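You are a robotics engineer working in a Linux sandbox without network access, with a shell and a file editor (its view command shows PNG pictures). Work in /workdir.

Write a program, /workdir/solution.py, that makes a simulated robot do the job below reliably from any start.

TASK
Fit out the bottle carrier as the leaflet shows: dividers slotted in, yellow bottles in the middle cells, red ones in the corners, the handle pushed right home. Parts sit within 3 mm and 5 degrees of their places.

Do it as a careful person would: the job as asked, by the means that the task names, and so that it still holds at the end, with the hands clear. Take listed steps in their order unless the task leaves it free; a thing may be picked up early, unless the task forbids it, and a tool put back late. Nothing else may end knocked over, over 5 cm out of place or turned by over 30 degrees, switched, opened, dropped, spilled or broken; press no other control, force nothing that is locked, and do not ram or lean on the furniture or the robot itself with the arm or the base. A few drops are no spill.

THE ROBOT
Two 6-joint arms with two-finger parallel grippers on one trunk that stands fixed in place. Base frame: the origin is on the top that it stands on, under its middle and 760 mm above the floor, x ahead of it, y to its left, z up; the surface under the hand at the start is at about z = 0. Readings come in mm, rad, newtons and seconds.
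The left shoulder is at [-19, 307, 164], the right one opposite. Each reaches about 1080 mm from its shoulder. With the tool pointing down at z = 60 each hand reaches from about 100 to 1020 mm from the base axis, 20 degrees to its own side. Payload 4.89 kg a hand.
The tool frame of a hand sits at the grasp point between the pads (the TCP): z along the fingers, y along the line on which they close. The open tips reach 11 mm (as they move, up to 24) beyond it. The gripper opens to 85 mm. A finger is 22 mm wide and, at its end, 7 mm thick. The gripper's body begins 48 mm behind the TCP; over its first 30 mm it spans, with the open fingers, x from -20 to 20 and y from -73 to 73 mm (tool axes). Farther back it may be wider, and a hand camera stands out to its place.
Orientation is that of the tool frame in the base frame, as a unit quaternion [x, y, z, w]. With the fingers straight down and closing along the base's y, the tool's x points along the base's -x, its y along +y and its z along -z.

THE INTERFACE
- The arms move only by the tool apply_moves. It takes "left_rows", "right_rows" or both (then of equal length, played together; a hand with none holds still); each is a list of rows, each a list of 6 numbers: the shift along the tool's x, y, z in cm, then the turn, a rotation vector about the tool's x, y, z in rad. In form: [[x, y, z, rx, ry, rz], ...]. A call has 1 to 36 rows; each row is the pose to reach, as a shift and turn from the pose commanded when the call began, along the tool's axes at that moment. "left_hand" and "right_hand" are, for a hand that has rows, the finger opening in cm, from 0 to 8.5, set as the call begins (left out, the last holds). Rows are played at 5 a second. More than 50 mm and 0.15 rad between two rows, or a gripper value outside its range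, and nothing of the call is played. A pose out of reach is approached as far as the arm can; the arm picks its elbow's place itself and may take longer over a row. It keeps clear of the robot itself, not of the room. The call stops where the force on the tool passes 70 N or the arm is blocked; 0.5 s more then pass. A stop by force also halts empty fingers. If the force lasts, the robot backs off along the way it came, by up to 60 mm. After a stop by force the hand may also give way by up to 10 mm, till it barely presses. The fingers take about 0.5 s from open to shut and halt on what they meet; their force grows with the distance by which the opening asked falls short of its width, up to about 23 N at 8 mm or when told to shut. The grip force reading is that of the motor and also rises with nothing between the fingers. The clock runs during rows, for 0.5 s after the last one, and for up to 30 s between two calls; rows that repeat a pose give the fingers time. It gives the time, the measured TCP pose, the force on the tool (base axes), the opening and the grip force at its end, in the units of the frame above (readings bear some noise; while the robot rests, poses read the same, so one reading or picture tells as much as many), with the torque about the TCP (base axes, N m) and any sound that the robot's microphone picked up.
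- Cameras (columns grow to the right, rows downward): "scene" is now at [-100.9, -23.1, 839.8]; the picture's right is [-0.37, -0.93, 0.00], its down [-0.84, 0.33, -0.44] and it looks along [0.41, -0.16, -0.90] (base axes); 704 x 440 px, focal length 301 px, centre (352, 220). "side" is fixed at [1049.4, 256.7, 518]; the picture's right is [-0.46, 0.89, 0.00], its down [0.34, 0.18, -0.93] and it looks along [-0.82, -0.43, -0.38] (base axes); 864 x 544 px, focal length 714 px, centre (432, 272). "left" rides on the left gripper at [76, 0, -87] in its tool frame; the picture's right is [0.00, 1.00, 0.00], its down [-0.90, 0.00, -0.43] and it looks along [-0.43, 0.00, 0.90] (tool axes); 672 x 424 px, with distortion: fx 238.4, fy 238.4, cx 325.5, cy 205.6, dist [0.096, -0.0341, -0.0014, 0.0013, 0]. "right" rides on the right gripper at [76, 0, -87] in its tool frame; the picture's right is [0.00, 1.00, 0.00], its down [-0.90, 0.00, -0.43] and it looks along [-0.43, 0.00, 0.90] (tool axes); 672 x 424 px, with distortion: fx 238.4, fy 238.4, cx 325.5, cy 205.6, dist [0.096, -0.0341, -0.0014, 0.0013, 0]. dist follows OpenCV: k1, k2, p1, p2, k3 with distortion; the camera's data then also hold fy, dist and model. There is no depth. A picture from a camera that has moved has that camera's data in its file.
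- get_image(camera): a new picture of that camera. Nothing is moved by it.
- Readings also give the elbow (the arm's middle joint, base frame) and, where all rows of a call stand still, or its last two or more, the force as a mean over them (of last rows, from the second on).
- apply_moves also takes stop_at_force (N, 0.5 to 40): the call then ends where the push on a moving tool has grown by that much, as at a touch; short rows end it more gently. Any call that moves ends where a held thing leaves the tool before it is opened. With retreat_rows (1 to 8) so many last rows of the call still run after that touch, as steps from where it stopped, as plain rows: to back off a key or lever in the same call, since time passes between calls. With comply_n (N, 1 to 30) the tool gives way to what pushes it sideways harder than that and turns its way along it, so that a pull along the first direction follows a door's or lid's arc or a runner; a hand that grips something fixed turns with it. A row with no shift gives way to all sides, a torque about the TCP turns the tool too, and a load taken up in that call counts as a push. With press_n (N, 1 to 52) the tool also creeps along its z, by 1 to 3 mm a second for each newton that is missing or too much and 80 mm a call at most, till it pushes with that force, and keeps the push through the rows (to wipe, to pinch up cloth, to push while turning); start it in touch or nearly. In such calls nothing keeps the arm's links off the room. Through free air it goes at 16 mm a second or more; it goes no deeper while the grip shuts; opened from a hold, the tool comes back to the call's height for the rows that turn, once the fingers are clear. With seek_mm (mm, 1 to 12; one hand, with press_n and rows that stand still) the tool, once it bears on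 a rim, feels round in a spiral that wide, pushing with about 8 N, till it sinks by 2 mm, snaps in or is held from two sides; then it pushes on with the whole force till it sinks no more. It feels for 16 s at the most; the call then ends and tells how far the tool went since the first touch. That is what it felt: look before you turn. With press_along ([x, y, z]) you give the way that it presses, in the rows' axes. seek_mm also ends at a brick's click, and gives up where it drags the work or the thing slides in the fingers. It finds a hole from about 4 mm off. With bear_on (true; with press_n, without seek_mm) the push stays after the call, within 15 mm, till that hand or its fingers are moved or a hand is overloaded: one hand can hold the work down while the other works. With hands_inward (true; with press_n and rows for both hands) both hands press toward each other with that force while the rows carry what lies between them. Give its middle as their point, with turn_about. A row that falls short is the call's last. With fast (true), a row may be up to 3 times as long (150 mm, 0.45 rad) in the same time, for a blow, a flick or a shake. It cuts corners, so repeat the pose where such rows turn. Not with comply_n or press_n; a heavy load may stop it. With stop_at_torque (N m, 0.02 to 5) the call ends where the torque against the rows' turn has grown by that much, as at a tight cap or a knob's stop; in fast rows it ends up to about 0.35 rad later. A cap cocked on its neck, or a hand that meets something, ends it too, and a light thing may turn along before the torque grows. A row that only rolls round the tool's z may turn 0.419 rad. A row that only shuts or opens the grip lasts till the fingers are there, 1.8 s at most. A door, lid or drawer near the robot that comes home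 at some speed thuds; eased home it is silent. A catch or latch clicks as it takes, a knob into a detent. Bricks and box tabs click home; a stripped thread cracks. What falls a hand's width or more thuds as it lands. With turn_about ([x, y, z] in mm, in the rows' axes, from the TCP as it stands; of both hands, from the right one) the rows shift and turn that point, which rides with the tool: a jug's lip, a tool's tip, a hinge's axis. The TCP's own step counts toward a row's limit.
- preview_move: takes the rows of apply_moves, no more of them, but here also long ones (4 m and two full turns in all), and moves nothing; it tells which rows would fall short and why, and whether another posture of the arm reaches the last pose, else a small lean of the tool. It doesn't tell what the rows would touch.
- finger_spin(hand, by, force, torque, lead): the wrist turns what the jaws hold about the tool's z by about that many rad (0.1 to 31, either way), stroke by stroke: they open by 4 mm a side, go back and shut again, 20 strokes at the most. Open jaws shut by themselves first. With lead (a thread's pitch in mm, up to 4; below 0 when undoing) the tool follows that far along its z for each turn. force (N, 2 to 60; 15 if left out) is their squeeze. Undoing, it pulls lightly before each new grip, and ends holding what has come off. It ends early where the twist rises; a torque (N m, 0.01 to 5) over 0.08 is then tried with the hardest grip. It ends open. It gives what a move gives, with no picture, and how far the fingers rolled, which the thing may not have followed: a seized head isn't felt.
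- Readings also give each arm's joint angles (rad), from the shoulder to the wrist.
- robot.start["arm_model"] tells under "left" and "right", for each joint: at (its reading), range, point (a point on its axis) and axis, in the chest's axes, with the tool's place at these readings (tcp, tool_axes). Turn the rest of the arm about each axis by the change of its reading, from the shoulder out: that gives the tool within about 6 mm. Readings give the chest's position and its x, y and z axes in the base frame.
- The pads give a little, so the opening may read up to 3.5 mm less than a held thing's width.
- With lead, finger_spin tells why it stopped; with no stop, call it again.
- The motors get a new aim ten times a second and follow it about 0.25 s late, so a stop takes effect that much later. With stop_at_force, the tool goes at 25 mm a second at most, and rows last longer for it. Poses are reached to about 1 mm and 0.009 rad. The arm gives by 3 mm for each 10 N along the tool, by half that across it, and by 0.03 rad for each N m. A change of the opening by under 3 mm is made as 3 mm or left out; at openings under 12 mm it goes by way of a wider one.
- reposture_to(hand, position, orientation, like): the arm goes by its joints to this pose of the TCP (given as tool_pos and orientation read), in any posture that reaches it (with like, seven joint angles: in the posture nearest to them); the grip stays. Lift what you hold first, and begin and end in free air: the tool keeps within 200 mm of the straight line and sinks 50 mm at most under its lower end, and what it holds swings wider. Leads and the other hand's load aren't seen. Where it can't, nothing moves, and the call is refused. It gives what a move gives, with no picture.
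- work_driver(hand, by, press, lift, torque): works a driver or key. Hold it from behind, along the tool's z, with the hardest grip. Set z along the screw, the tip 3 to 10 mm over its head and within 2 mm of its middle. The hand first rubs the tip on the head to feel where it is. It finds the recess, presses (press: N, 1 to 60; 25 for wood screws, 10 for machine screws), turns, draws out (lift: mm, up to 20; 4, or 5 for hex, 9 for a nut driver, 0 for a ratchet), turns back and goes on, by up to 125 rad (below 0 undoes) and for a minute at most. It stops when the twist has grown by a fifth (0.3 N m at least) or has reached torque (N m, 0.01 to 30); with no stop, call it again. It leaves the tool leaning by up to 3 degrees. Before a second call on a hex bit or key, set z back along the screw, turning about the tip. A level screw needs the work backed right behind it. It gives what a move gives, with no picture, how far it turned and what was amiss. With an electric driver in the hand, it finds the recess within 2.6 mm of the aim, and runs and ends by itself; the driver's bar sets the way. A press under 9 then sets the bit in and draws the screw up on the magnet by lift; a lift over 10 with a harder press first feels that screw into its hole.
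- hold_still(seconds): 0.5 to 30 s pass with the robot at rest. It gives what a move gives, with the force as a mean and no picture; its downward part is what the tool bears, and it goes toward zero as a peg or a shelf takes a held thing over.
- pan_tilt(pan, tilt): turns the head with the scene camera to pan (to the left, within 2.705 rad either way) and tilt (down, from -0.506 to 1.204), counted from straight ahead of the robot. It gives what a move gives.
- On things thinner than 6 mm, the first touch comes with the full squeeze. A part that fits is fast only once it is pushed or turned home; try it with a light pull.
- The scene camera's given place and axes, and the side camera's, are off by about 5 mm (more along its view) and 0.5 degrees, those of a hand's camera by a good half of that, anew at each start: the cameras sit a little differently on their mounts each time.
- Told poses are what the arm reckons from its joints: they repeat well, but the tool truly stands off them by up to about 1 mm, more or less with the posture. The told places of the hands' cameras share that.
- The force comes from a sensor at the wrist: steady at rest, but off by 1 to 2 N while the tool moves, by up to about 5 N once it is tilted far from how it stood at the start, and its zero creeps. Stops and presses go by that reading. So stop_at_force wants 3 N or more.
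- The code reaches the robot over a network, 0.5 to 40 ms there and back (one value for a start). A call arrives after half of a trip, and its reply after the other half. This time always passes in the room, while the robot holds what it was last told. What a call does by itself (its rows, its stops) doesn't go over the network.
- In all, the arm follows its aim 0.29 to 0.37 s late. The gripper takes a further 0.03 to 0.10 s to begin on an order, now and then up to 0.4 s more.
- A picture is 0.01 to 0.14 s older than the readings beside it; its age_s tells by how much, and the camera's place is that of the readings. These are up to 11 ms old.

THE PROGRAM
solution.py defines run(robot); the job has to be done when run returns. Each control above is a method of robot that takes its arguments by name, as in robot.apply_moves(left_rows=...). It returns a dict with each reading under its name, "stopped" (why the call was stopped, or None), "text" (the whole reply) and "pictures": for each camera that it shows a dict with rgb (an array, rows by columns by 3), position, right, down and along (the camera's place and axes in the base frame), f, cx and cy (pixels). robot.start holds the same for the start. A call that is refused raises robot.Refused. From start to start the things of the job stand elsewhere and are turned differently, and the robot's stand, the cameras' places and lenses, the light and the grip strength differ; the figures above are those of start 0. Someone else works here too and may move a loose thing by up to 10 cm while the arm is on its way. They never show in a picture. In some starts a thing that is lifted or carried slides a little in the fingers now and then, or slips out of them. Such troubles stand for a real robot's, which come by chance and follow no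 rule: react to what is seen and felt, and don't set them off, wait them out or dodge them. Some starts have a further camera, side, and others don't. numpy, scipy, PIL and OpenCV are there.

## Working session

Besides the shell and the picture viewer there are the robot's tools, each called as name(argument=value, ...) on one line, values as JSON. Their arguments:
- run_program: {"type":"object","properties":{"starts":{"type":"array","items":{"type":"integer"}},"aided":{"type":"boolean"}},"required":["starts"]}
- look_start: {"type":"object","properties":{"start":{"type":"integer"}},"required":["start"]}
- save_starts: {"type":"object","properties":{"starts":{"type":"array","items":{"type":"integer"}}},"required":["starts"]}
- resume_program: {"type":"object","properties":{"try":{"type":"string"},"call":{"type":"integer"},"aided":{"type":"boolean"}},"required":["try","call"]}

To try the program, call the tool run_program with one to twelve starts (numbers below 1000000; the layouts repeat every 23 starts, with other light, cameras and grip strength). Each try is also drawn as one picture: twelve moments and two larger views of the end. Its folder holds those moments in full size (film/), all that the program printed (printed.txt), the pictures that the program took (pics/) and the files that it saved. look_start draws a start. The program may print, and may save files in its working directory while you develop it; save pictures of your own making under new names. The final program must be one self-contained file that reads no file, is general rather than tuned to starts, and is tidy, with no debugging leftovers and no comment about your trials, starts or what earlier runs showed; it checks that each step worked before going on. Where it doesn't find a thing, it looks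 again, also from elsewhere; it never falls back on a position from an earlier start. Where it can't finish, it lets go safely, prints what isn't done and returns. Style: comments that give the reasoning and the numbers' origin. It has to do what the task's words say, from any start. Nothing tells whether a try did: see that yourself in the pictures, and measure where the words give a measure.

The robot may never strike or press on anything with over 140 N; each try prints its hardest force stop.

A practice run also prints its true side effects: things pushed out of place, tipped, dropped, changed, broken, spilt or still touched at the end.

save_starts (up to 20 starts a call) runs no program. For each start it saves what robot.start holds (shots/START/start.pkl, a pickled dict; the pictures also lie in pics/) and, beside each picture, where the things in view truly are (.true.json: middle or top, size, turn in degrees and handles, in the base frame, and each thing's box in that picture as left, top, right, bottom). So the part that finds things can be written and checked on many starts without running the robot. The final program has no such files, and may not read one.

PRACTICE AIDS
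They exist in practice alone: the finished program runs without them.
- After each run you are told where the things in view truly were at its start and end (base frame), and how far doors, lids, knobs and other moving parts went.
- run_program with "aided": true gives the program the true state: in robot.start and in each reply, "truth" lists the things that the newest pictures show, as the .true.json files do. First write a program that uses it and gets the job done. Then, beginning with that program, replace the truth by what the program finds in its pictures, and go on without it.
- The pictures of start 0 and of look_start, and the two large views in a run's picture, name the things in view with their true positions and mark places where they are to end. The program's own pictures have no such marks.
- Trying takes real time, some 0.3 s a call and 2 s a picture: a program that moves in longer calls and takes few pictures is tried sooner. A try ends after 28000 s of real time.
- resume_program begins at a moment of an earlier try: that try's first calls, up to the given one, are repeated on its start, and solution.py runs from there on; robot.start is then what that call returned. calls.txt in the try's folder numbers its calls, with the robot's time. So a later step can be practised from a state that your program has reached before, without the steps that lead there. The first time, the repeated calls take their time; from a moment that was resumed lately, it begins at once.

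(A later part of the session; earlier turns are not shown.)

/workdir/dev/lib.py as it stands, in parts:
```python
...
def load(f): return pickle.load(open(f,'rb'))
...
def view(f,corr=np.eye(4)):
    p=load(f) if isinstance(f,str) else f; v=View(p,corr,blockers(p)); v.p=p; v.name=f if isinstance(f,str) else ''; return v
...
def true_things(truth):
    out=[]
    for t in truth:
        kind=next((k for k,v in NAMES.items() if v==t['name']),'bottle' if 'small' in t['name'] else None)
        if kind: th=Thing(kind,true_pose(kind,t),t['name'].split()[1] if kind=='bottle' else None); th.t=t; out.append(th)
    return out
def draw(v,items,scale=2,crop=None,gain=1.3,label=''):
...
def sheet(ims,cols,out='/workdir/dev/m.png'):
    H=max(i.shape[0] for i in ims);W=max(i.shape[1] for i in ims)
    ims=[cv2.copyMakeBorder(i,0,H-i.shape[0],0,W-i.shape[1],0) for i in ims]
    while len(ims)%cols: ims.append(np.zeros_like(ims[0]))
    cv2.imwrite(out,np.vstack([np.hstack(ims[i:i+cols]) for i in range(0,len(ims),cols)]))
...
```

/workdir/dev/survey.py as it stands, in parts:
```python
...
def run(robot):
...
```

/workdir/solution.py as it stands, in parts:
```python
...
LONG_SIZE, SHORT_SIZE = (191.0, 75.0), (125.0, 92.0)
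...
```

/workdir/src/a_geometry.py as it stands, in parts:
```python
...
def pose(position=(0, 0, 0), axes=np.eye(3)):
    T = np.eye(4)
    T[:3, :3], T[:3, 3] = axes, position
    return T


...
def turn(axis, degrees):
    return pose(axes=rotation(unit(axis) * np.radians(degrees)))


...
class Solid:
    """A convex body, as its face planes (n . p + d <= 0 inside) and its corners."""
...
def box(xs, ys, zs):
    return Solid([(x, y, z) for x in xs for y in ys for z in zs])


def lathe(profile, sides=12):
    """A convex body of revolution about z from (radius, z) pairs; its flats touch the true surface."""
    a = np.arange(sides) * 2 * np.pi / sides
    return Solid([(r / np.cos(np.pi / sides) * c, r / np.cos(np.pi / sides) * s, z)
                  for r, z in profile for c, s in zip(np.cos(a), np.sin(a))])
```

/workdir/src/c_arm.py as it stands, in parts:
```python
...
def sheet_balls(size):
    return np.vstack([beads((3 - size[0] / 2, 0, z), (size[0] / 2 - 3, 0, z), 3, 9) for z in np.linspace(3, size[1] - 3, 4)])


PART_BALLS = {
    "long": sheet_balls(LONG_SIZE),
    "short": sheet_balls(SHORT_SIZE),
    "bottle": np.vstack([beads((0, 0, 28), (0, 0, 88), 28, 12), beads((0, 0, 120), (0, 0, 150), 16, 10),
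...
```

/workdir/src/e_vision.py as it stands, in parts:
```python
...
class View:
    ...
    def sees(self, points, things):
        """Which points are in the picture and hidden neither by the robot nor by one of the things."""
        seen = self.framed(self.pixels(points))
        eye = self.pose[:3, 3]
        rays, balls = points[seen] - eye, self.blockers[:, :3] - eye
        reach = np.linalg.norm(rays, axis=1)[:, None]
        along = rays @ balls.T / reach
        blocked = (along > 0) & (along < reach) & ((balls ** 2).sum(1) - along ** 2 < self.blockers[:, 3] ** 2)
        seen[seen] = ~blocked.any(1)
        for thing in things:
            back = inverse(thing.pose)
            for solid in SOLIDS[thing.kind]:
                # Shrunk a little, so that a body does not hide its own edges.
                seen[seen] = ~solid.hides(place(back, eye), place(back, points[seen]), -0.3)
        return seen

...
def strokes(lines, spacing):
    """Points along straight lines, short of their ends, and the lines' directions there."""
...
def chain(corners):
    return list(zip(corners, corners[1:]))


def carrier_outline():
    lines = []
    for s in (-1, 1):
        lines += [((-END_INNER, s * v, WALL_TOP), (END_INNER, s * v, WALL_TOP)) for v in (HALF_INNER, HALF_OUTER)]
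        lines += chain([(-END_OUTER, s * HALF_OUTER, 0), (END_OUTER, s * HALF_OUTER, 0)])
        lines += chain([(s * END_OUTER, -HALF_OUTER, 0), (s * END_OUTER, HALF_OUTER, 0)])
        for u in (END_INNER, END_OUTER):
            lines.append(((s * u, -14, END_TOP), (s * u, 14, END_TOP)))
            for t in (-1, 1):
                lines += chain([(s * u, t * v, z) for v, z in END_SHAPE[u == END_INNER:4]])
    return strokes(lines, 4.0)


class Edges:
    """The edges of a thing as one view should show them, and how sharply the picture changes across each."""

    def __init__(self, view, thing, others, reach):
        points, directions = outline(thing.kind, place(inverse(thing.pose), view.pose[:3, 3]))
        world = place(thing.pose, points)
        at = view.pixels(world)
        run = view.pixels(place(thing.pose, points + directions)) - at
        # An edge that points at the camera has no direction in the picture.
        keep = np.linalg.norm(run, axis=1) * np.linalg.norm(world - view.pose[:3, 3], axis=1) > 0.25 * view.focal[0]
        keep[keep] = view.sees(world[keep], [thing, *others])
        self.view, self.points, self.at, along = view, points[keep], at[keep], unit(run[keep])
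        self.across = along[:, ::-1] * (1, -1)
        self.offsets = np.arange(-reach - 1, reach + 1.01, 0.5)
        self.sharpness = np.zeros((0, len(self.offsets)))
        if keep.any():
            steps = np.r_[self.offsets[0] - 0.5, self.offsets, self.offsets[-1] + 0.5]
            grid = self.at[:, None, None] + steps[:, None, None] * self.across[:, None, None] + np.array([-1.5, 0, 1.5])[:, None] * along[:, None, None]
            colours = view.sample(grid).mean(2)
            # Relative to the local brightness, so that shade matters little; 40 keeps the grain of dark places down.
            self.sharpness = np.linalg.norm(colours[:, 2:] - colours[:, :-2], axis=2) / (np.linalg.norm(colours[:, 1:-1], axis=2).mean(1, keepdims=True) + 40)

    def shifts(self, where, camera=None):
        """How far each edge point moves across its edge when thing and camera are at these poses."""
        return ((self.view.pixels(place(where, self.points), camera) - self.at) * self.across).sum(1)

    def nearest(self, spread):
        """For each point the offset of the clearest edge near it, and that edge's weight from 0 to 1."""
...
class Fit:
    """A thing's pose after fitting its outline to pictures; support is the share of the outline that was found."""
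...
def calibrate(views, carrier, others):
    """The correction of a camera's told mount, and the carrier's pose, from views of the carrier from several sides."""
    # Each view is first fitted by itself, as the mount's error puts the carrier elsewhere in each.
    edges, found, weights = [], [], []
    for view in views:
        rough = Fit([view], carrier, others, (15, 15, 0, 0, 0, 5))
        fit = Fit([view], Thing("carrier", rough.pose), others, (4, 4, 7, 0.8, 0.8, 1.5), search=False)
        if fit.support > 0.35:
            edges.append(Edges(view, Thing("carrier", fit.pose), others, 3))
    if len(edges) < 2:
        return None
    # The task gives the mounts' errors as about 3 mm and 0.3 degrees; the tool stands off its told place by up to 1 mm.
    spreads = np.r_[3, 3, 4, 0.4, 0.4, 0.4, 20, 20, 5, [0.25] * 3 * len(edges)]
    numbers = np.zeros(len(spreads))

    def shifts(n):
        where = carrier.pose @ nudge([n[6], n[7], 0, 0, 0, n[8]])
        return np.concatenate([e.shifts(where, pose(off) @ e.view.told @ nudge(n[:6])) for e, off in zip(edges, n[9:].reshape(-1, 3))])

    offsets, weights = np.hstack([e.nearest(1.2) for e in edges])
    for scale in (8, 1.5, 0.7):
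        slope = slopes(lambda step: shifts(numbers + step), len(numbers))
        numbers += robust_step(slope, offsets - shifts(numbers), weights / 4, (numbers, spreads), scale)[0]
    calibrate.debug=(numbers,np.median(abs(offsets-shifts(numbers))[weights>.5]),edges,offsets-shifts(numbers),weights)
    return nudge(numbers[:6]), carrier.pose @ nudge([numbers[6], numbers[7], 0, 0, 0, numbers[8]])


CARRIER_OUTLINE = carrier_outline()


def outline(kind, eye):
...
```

View /workdir/dev/m.png

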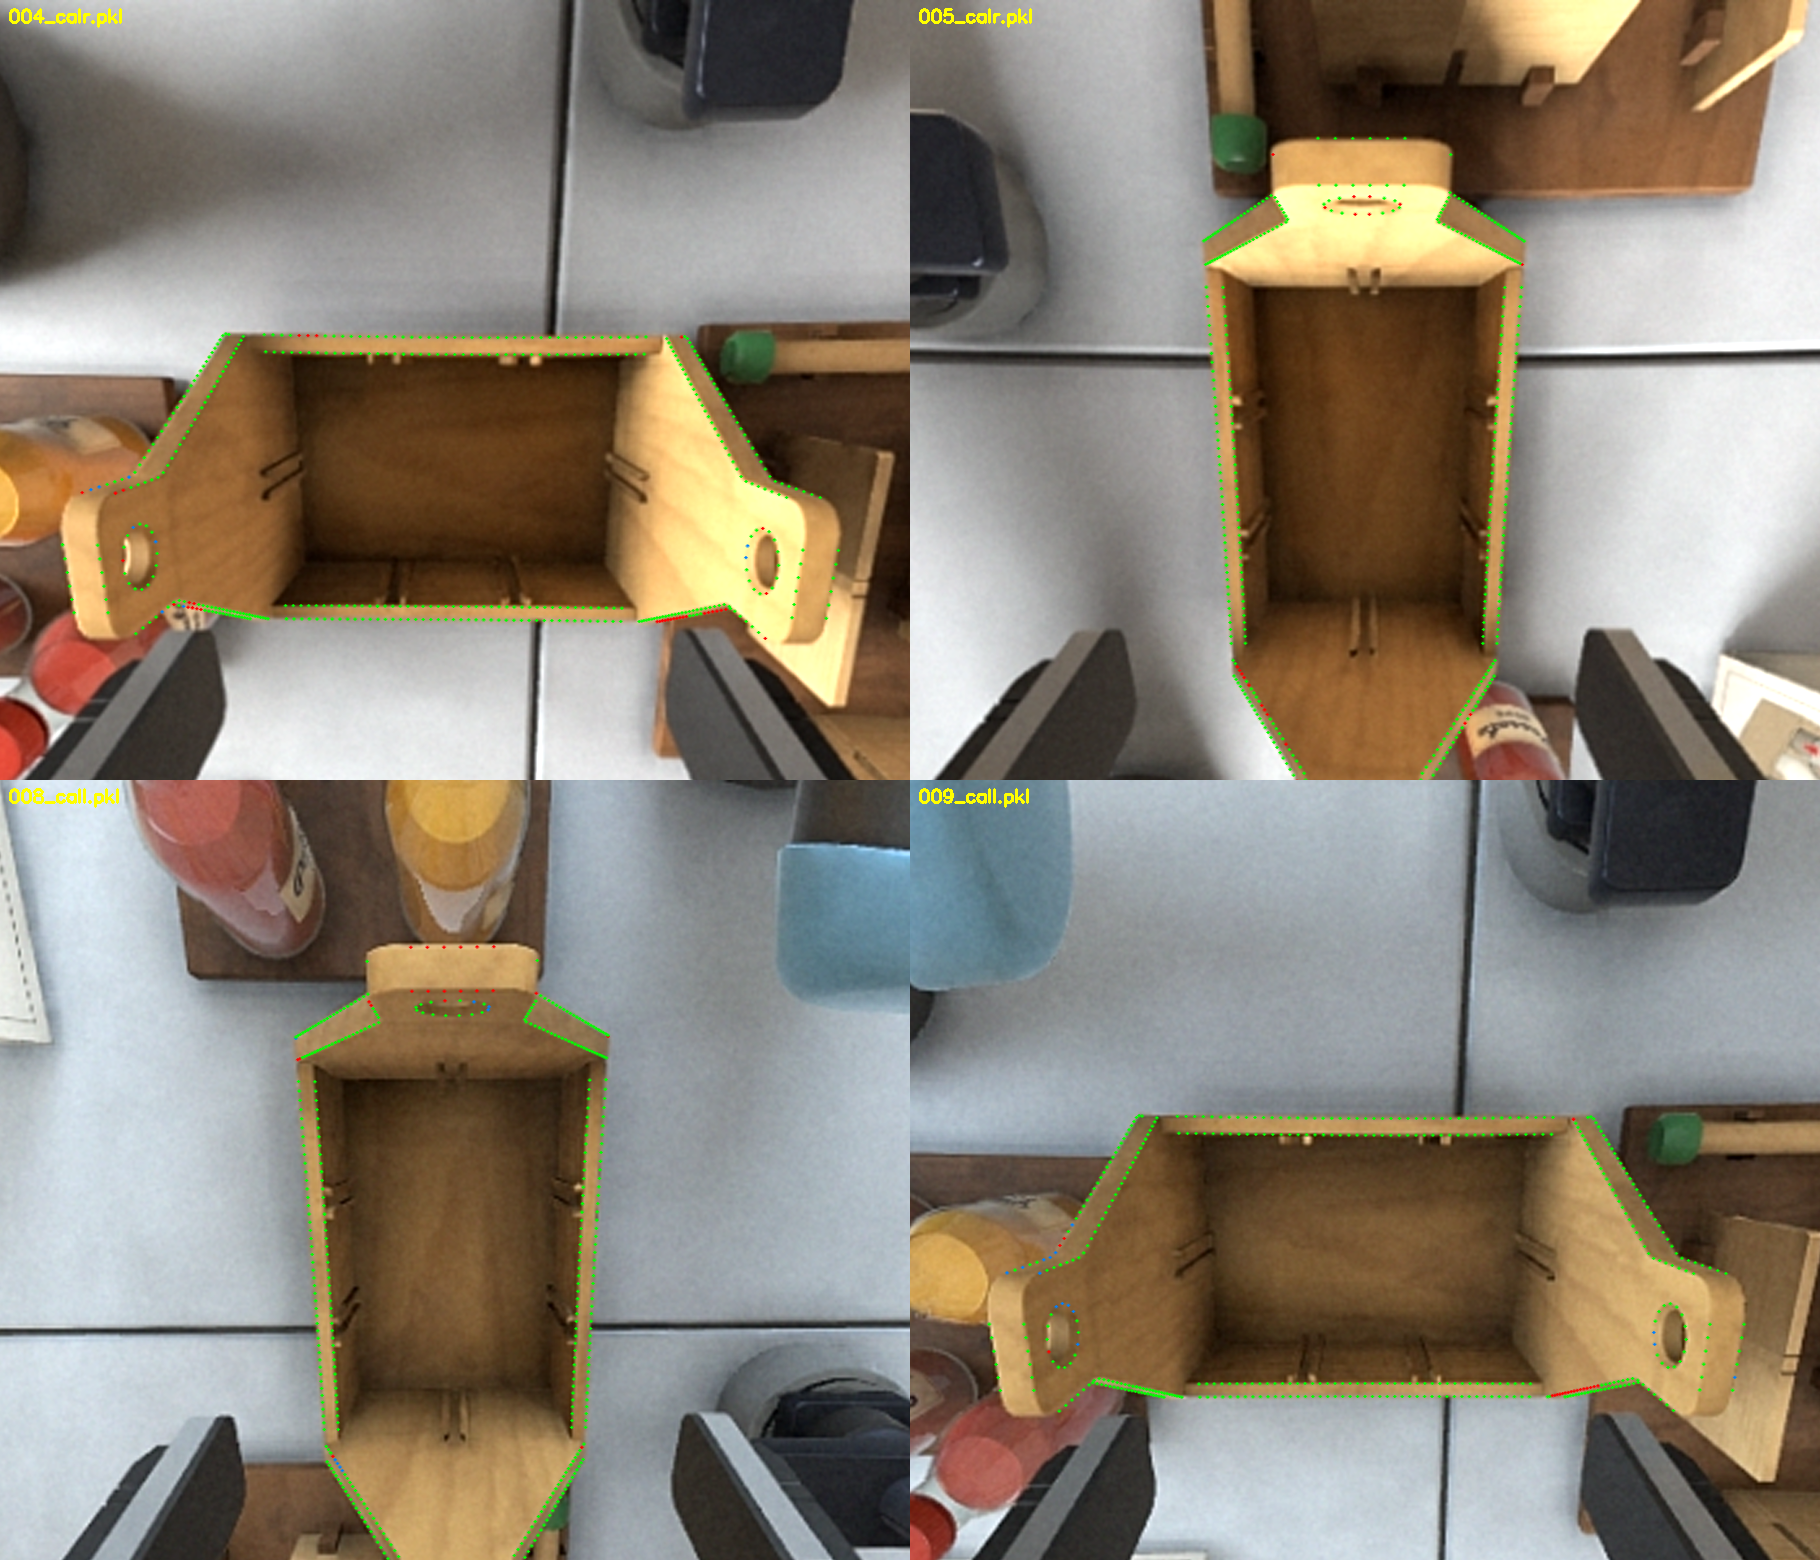

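```bash
cd /workdir; cat > src/b_parts.py <<'E'
# ------------------------------------------------------------------ the parts
# All sizes were measured on the parts themselves. Each part's origin is the middle of its foot, its x runs
# along its length. The handle's origin is its tip, and its z runs towards the knob.

FLOOR = 8.0             # top of the carrier's bottom
WALL_TOP = 82.0
END_INNER, END_OUTER, END_TOP = 96.0, 106.0, 220.0
HALF_INNER, HALF_OUTER = 63.0, 71.0
END_SHAPE = [(71, 0), (71, 82), (22, 179.5), (22, 212), (14, 220)]  # an end board's half width over its height
HOLE_HEIGHT = 199.0
CELL = 66.0             # 60 mm cell + 6 mm divider
SHEET, CHAMFER = 6.0, 2.0
SLOT_WIDTH, SLOT_DEPTH = 7.0, 38.0
SHEET_SIZE = {"long": (191.0, 75.0), "short": (125.0, 92.0)}
SLOTS = {"long": (-CELL / 2, CELL / 2), "short": (0.0,)}
BOTTLE_RADIUS, BOTTLE_HEIGHT, CAP_RADIUS, CAP_FOOT, LIQUID_TOP = 28.0, 165.0, 16.0, 150.0, 108.0
ROD_RADIUS, ROD_LENGTH, KNOB_RADIUS, HANDLE_LENGTH = 8.0, 223.0, 13.0, 242.0
BOARD_TOP = 14.0        # the two boards on which the parts are laid out
CRADLE = 31.0           # height of the handle's axis on its board

# Turned shapes as (radius, z) from bottom to top. The bottle's glass hardly shows; its filling does.
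FILLING = [(23, 3), (26, 7), (26, 88), (24.5, 98), (21.5, LIQUID_TOP)]
CAP = [(CAP_RADIUS, CAP_FOOT), (CAP_RADIUS, BOTTLE_HEIGHT - 1), (CAP_RADIUS - 1, BOTTLE_HEIGHT)]
ROD = [(ROD_RADIUS - 3, 0), (ROD_RADIUS, 3), (ROD_RADIUS, ROD_LENGTH)]
KNOB = [(KNOB_RADIUS, ROD_LENGTH), (KNOB_RADIUS, HANDLE_LENGTH - 3), (KNOB_RADIUS - 3, HANDLE_LENGTH)]
TURNED = {"bottle": (FILLING, CAP), "handle": (ROD, KNOB)}


def carrier_solids():
    solids = [box((-END_INNER, END_INNER), (-HALF_INNER, HALF_INNER), (0, FLOOR))]
    for s in (-1, 1):
        xs = (s * END_INNER, s * END_OUTER)
        solids.append(box((-END_INNER, END_INNER), (s * HALF_INNER, s * HALF_OUTER), (0, WALL_TOP)))
        solids.append(Solid([(x, t * y, z) for x in xs for t in (-1, 1) for y, z in END_SHAPE[:3]]))
        solids.append(Solid([(x, t * y, z) for x in xs for t in (-1, 1) for y, z in END_SHAPE[2:]]))
    return solids


def leaves(kind):
    """A divider's stretches between its slots, each as the (x, z) of its eight corners, anticlockwise from the foot."""
    length, height = SHEET_SIZE[kind]
    cuts = [-length / 2, *(slot + s * SLOT_WIDTH / 2 for slot in SLOTS[kind] for s in (-1, 1)), length / 2]
    return [[(a + CHAMFER, 0), (b - CHAMFER, 0), (b, CHAMFER), (b, height - CHAMFER), (b - CHAMFER, height),
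             (a + CHAMFER, height), (a, height - CHAMFER), (a, CHAMFER)] for a, b in zip(cuts[::2], cuts[1::2])]


def sheet_solids(kind):
    return [Solid([(x, s * SHEET / 2, z) for x, z in leaf for s in (-1, 1)]) for leaf in leaves(kind)]


SOLIDS = {
    "carrier": carrier_solids(),
    "long": sheet_solids("long"),
    "short": sheet_solids("short"),
    "bottle": [lathe([(28, 0), (28, 90), (24, 108), (14, 136)]), lathe([(16, 136), (16, BOTTLE_HEIGHT)])],
    "handle": [lathe(ROD), lathe(KNOB)],
    "mast": [box((-130, 80), (-60, 60), (0, 115)),
             Solid([(x + dx, dy, z) for x, z in ((0, 100), (-110, 900)) for dx in (-25, 25) for dy in (-25, 25)])],
}
# What blocks the view: the same bodies, but of turned parts only a core that leaves their own outline free.
OPAQUE = SOLIDS | {kind: [lathe([(0.94 * r, z) for r, z in shape]) for shape in shapes] for kind, shapes in TURNED.items()}


class Thing:
    """Something that has been located."""

    def __init__(self, kind, where, colour=None):
        self.kind, self.pose, self.colour = kind, where, colour
E
python - <<'E'
s=open('/workdir/src/c_arm.py').read()
s=s.replace('sheet_balls(LONG_SIZE)','sheet_balls(SHEET_SIZE["long"])').replace('sheet_balls(SHORT_SIZE)','sheet_balls(SHEET_SIZE["short"])')
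open('/workdir/src/c_arm.py','w').write(s)
s=open('/workdir/src/e_vision.py').read()
s=s.replace("for solid in SOLIDS[thing.kind]:\n                # Shrunk","for solid in OPAQUE[thing.kind]:\n                # Shrunk")
a=s.index('def carrier_outline'); b=s.index('class Edges')
s=s[:a]+'''def carrier_outline():
    # The boards' edges are bevelled, so the inner ones show 0.9 and 0.4 mm outside the inner faces.
    end_inner, half_inner = END_INNER + 0.9, HALF_INNER + 0.4
    lines = []
    for s in (-1, 1):
        lines += [((-END_INNER, s * v, WALL_TOP), (END_INNER, s * v, WALL_TOP)) for v in (half_inner, HALF_OUTER)]
        lines += chain([(-END_OUTER, s * HALF_OUTER, 0), (END_OUTER, s * HALF_OUTER, 0)])
        lines += chain([(s * END_OUTER, -HALF_OUTER, 0), (s * END_OUTER, HALF_OUTER, 0)])
        for u, shape in ((end_inner, END_SHAPE[1:4]), (END_OUTER, END_SHAPE[:4])):
            lines.append(((s * u, -14, END_TOP), (s * u, 14, END_TOP)))
            for t in (-1, 1):
                lines += chain([(s * u, t * v, z) for v, z in shape])
    return strokes(lines, 4.0)


def sheet_outline(kind):
    height = SHEET_SIZE[kind][1]
    mouth = (height - SLOT_DEPTH, height - CHAMFER) if kind == "long" else (CHAMFER, SLOT_DEPTH)
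    along, across = [], []
    for leaf in leaves(kind):
        for s in (-SHEET / 2, SHEET / 2):
            along += [((leaf[k][0], s, leaf[k][1]), (leaf[k + 1][0], s, leaf[k + 1][1])) for k in (0, 4)]
            for x in (leaf[2][0], leaf[6][0]):
                low, high = mouth if abs(x) < 50 else (CHAMFER, height - CHAMFER)
                along.append(((x, s, low), (x, s, high)))
        # Seen edge-on, as in the hand, only these short edges tell where the divider is along its length.
        across += [((x, -2, z), (x, 2, z)) for x, z in leaf[3:7]]
    return tuple(np.vstack(pair) for pair in zip(strokes(along, 4.0), strokes(across, 1.0)))


def turned_outline(shape, eye):
    """The silhouette of a turned shape with flat ends, and the rim of its top."""
    out, bearing = np.hypot(*eye[:2]), np.arctan2(eye[1], eye[0])
    rings = np.array([(0, shape[0][1]), *shape, (0, shape[-1][1])], float)
    rise = np.diff(rings, axis=0)
    # A point of a band faces the eye where swing * cos(its angle from the eye's bearing) + level > 0.
    swing, level = rise[:, 1] * out, -rise[:, 1] * rings[:-1, 0] - rise[:, 0] * (eye[2] - rings[:-1, 1])
    lines = []
    for k, (radius, z) in enumerate(shape):
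        angles = np.linspace(-np.pi, np.pi, int(2 * radius) + 1)
        facing = np.cos((angles[1:] + angles[:-1]) / 2)[:, None] * swing[k:k + 2] + level[k:k + 2] > 0
        arcs = chain([(radius * np.cos(bearing + a), radius * np.sin(bearing + a), z) for a in angles])
        lines += [arc for arc, (below, above) in zip(arcs, facing) if below != above or (above and k == len(shape) - 1)]
        if k and abs(level[k]) < swing[k]:
            for a in bearing + np.arccos(-level[k] / swing[k]) * np.array([-1, 1]):
                lines.append([(r * np.cos(a), r * np.sin(a), height) for r, height in shape[k - 1:k + 1]])
    return lines


FIXED_OUTLINES = {"carrier": carrier_outline(), "long": sheet_outline("long"), "short": sheet_outline("short")}


def outline(kind, eye):
    """Points on the edges that a thing may show to an eye (in its own frame), and the edges' directions."""
    if kind in FIXED_OUTLINES:
        return FIXED_OUTLINES[kind]
    return strokes([line for shape in TURNED[kind] for line in turned_outline(shape, eye)], 4.0)


'''+s[b:]
s=s[:s.index('\n\nCARRIER_OUTLINE =')]
s='\n'.join(l for l in s.split('\n') if 'calibrate.debug' not in l)
open('/workdir/src/e_vision.py','w').write(s)
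E
cat >> dev/lib.py <<'E'
@lru_cache(None)
def cal(run):
    out={}
    for h,tag in(('right','r'),('left','l')):
        V=[view(f) for f in sorted(glob.glob(f'/workdir/runs/{run}/*cal{tag}.pkl'))]
        oth=[t for t in true_things(V[0].p['truth']) if t.kind!='carrier']
        y={'0':-117,'2':-117,'7':-117,'8':-17}[run.split('start')[1]]
        out[h],out['C']=calibrate(V,Thing('carrier',pose((228,y-4,0))@turn(Z,-88)),oth)
    out['scene']=np.eye(4); return out
def cview(run,i):
    f=glob.glob(f'/workdir/runs/{run}/{i:03d}_*pkl')[0] if isinstance(i,int) else i; p=load(f); v=view(p,cal(run)[p['camera']]); v.name=f; return v
E
cd dev; cat > t_out.py <<'E'
from lib import *
ims=[]
for i,crop in((32,(30,150,400,380)),(33,(0,150,370,380)),(18,(230,80,600,310)),(19,(230,60,600,290))):
    v=cview('014_start7',i); T=true_things(v.p['truth']); T=[t for t in T if t.kind!='carrier']+[Thing('carrier',cal('014_start7')['C'])]
    items=[]
    for t in T[:-1]:
        oth=[o for o in T if o is not t]
        r={'bottle':(4,4,0,0,0,0),'handle':(0,4,4,2,0,0)}.get(t.kind,(4,4,0,0,0,3))
        f=Fit([v],t,oth,r,search=False)
        if f.count: print(i,t.kind,t.colour,f.count,round(f.support,2),f.numbers); t.pose=f.pose
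        items.append((t,oth))
    ims.append(draw(v,items,2.7,crop))
sheet(ims,2)
E
python t_out.py
```

```text
32 long None 91 0.62 [ 0.25  1.05 -0.47]
32 short None 120 0.72 [ 1.46 -0.95 -0.25]
32 short None 59 0.67 [-0.5  -0.64 -0.12]
32 bottle red 50 0.58 [-0.92  1.  ]
32 bottle yellow 99 0.36 [-0.45 -0.57]
32 bottle red 183 0.38 [ 0.2  -1.56]
32 bottle red 164 0.46 [-0.01  1.15]
32 bottle yellow 123 0.49 [-0.19 -0.92]
32 bottle red 170 0.53 [-0.95 -0.88]
33 long None 51 0.49 [-0.35  1.65 -0.07]
33 short None 60 0.75 [ 1.36 -0.33 -0.05]
33 short None 51 0.57 [ 0.27 -0.38 -0.2 ]
33 bottle yellow 59 0.35 [-0.09  0.43]
33 bottle red 37 0.29 [0.77 1.26]
33 bottle red 82 0.45 [-0.33  1.76]
33 bottle yellow 86 0.47 [-0.04 -0.44]
33 bottle red 179 0.43 [-0.58 -0.25]
18 long None 93 0.79 [ 0.48 -0.53 -0.49]
18 short None 166 0.85 [-0.21 -0.59 -0.24]
18 short None 120 0.95 [ 0.16 -0.85 -0.6 ]
18 handle None 148 0.88 [1.06 0.53 0.45]
19 short None 190 0.7 [-0.06 -0.49 -0.55]
19 short None 81 0.84 [ 0.14 -0.36 -0.44]
19 handle None 143 0.81 [1.03 0.64 0.48]
```

View /workdir/dev/m.png

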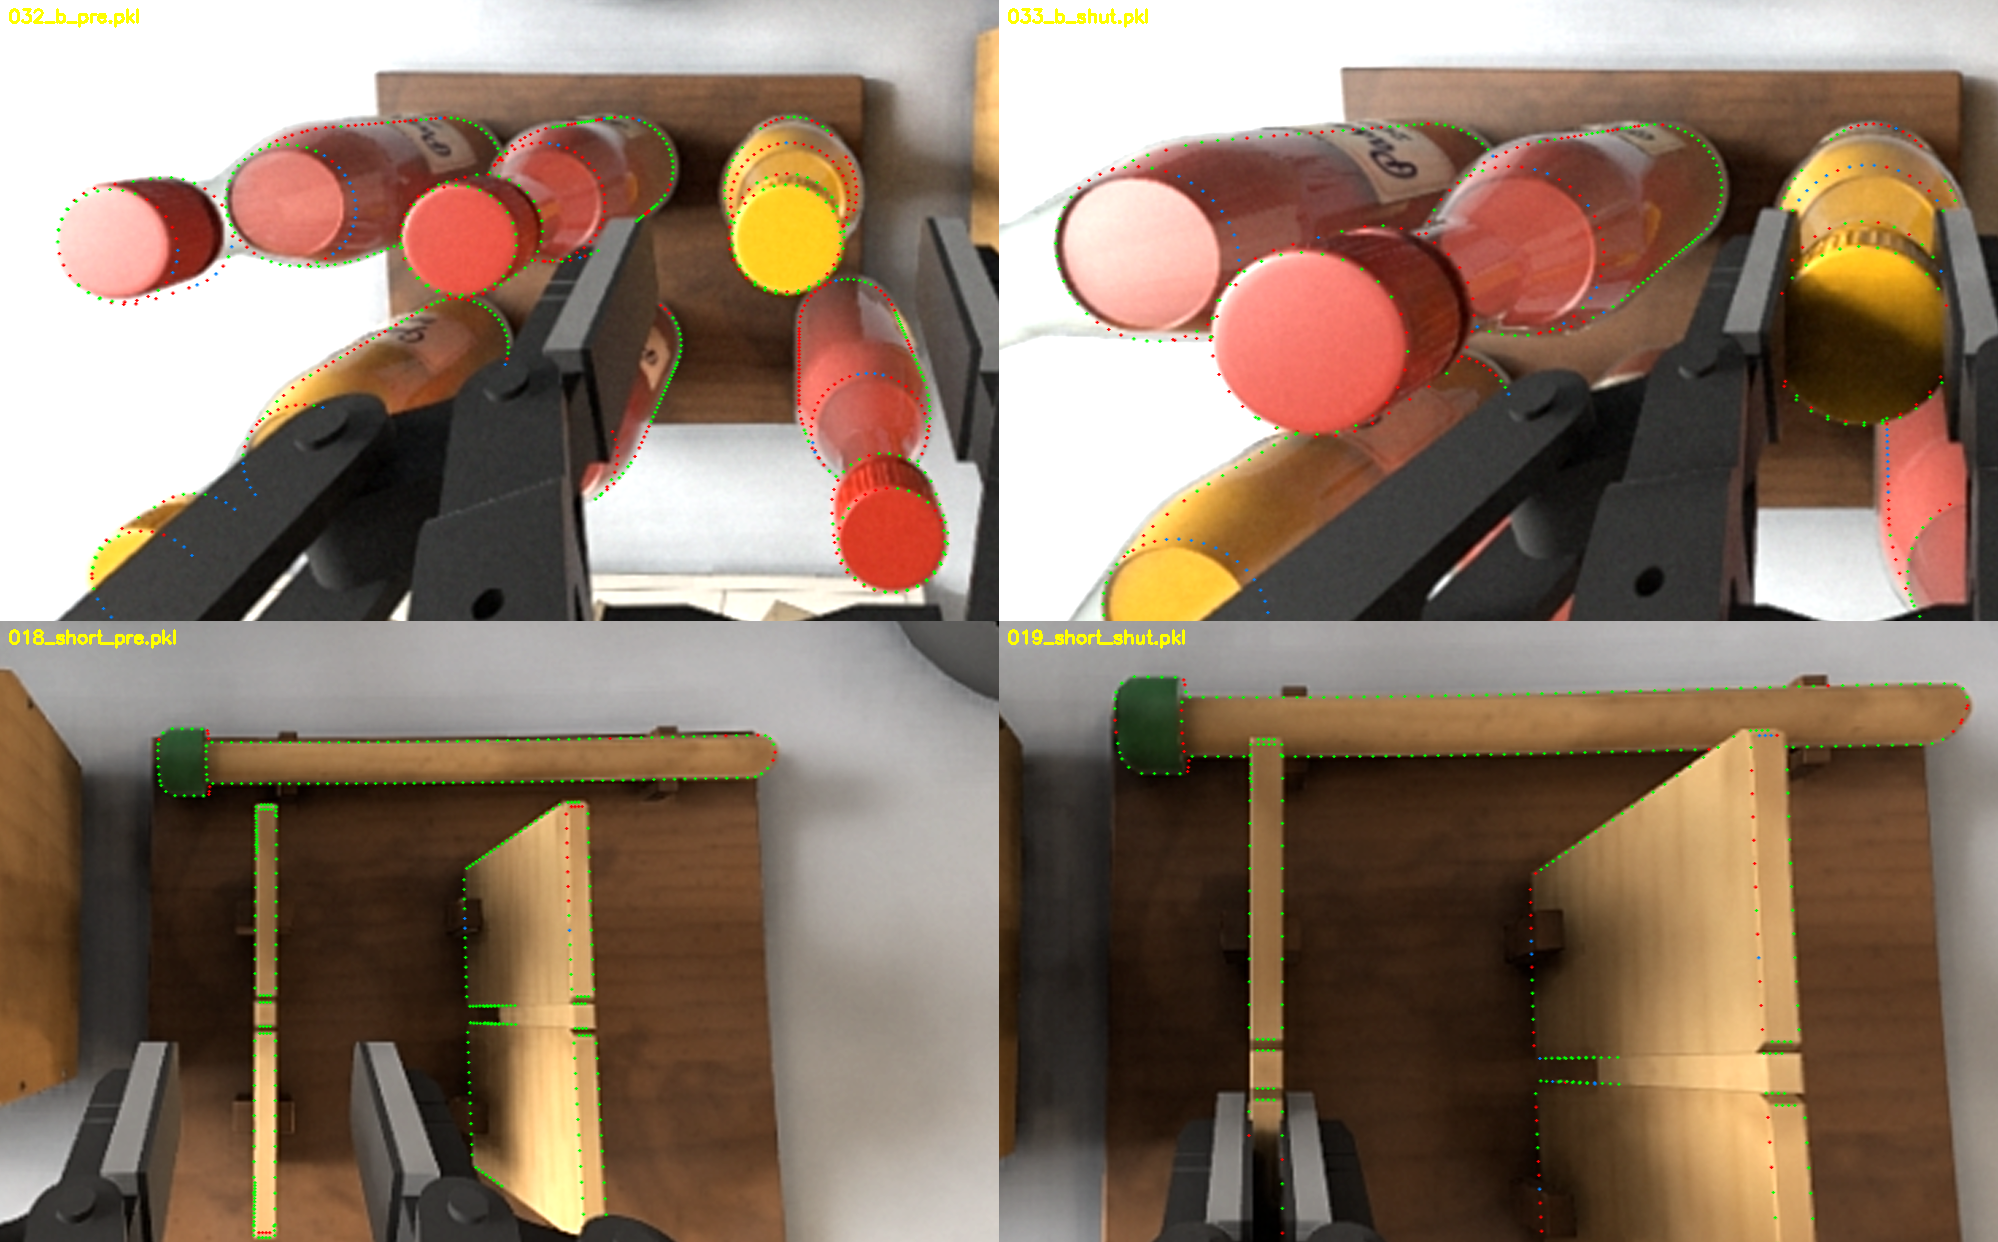

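```bash
cd /workdir/dev; cat > t_bot.py <<'E'
from lib import *
import lib
names='cr ctop cfoot cb lr lz br bz mr fr fz0 fz1'.split()
d=np.array([15,165,150,1,18.5,108,26,85,24,23,3,7.])
def setd(d):
    cr,ctop,cfoot,cb,lr,lz,br,bz,mr,fr,fz0,fz1=d
    TURNED['bottle']=([(fr,fz0),(br,fz1),(br,bz),(mr,(bz+lz)/2),(lr,lz)],[(cr,cfoot),(cr,ctop-cb),(cr-cb,ctop)])
setd(d); OPAQUE['bottle']=[lathe([(0.9*r,z) for r,z in s]) for s in TURNED['bottle']]
obs=[]
for run in('014_start7','014_start8','014_start2'):
    fs=sorted(glob.glob(f'/workdir/runs/{run}/*cal[rl].pkl')+glob.glob(f'/workdir/runs/{run}/*overR.pkl'))+sorted(glob.glob(f'/workdir/runs/{run}/*b_pre.pkl'))[:1]+sorted(glob.glob(f'/workdir/runs/{run}/*b_shut.pkl'))[:1]
    V=[cview(run,f) for f in fs]; T=[t for t in true_things(load(f'/workdir/runs/{run}/001_scene.pkl')['truth']) if t.kind!='carrier']+[Thing('carrier',cal(run)['C'])]
    for t in T:
        if t.kind=='bottle': obs.append((V,t,[o for o in T if o is not t]))
def score():
    s=n=0
    for V,t,oth in obs:
        for v in V:
            e=Edges(v,t,oth,2)
            if len(e.at): o,w=e.nearest(1.2); s+=(w*np.exp(-.5*(o/.6)**2)).sum(); n+=len(o)
    return s/n
for it in range(3):
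    for V,t,oth in obs: t.pose=Fit(V,t,oth,(4,4,0,0,0,0),search=False).pose
    best=score()
    for k in range(len(d)):
        for st in(1,-1):
            while True:
                e=d.copy(); e[k]+=st*(1.5 if names[k] in('bz','fz0','fz1','lz') else .4)/(1+it/2); setd(e); s=score() if e[3]>.2 else 0
                if s<=best+2e-4: setd(d); break
                d,best=e,s
    print(round(best,3),dict(zip(names,d.round(1).tolist())),flush=True)
print([np.round(t.pose[:2,3]-t.t['centre'][:2],1).tolist() for V,t,o in obs])
E
timeout 560 python t_bot.py
```

```text
0.487 {'cr': 15.4, 'ctop': 165.4, 'cfoot': 150.4, 'cb': 0.6, 'lr': 18.9, 'lz': 108.0, 'br': 28.0, 'bz': 86.5, 'mr': 24.0, 'fr': 23.0, 'fz0': 3.0, 'fz1': 5.5}
0.517 {'cr': 15.4, 'ctop': 164.9, 'cfoot': 150.4, 'cb': 0.3, 'lr': 19.2, 'lz': 108.0, 'br': 28.0, 'bz': 86.5, 'mr': 23.7, 'fr': 23.0, 'fz0': 3.0, 'fz1': 4.5}
0.527 {'cr': 15.4, 'ctop': 164.7, 'cfoot': 150.0, 'cb': 0.3, 'lr': 19.4, 'lz': 108.0, 'br': 27.8, 'bz': 85.8, 'mr': 23.7, 'fr': 23.0, 'fz0': 3.0, 'fz1': 3.0}
[[-0.8, -1.0], [-0.9, -0.9], [-0.2, -1.0], [-0.8, -0.4], [-0.1, -0.0], [-0.8, -0.1], [0.5, -0.3], [0.3, -0.5], [0.0, -1.1], [0.6, -1.0], [0.1, -0.5], [0.4, -0.6], [0.3, -0.9], [-0.3, -0.6], [0.3, -0.2], [-0.4, -0.1], [0.4, -0.6], [-0.1, -0.3]]
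```

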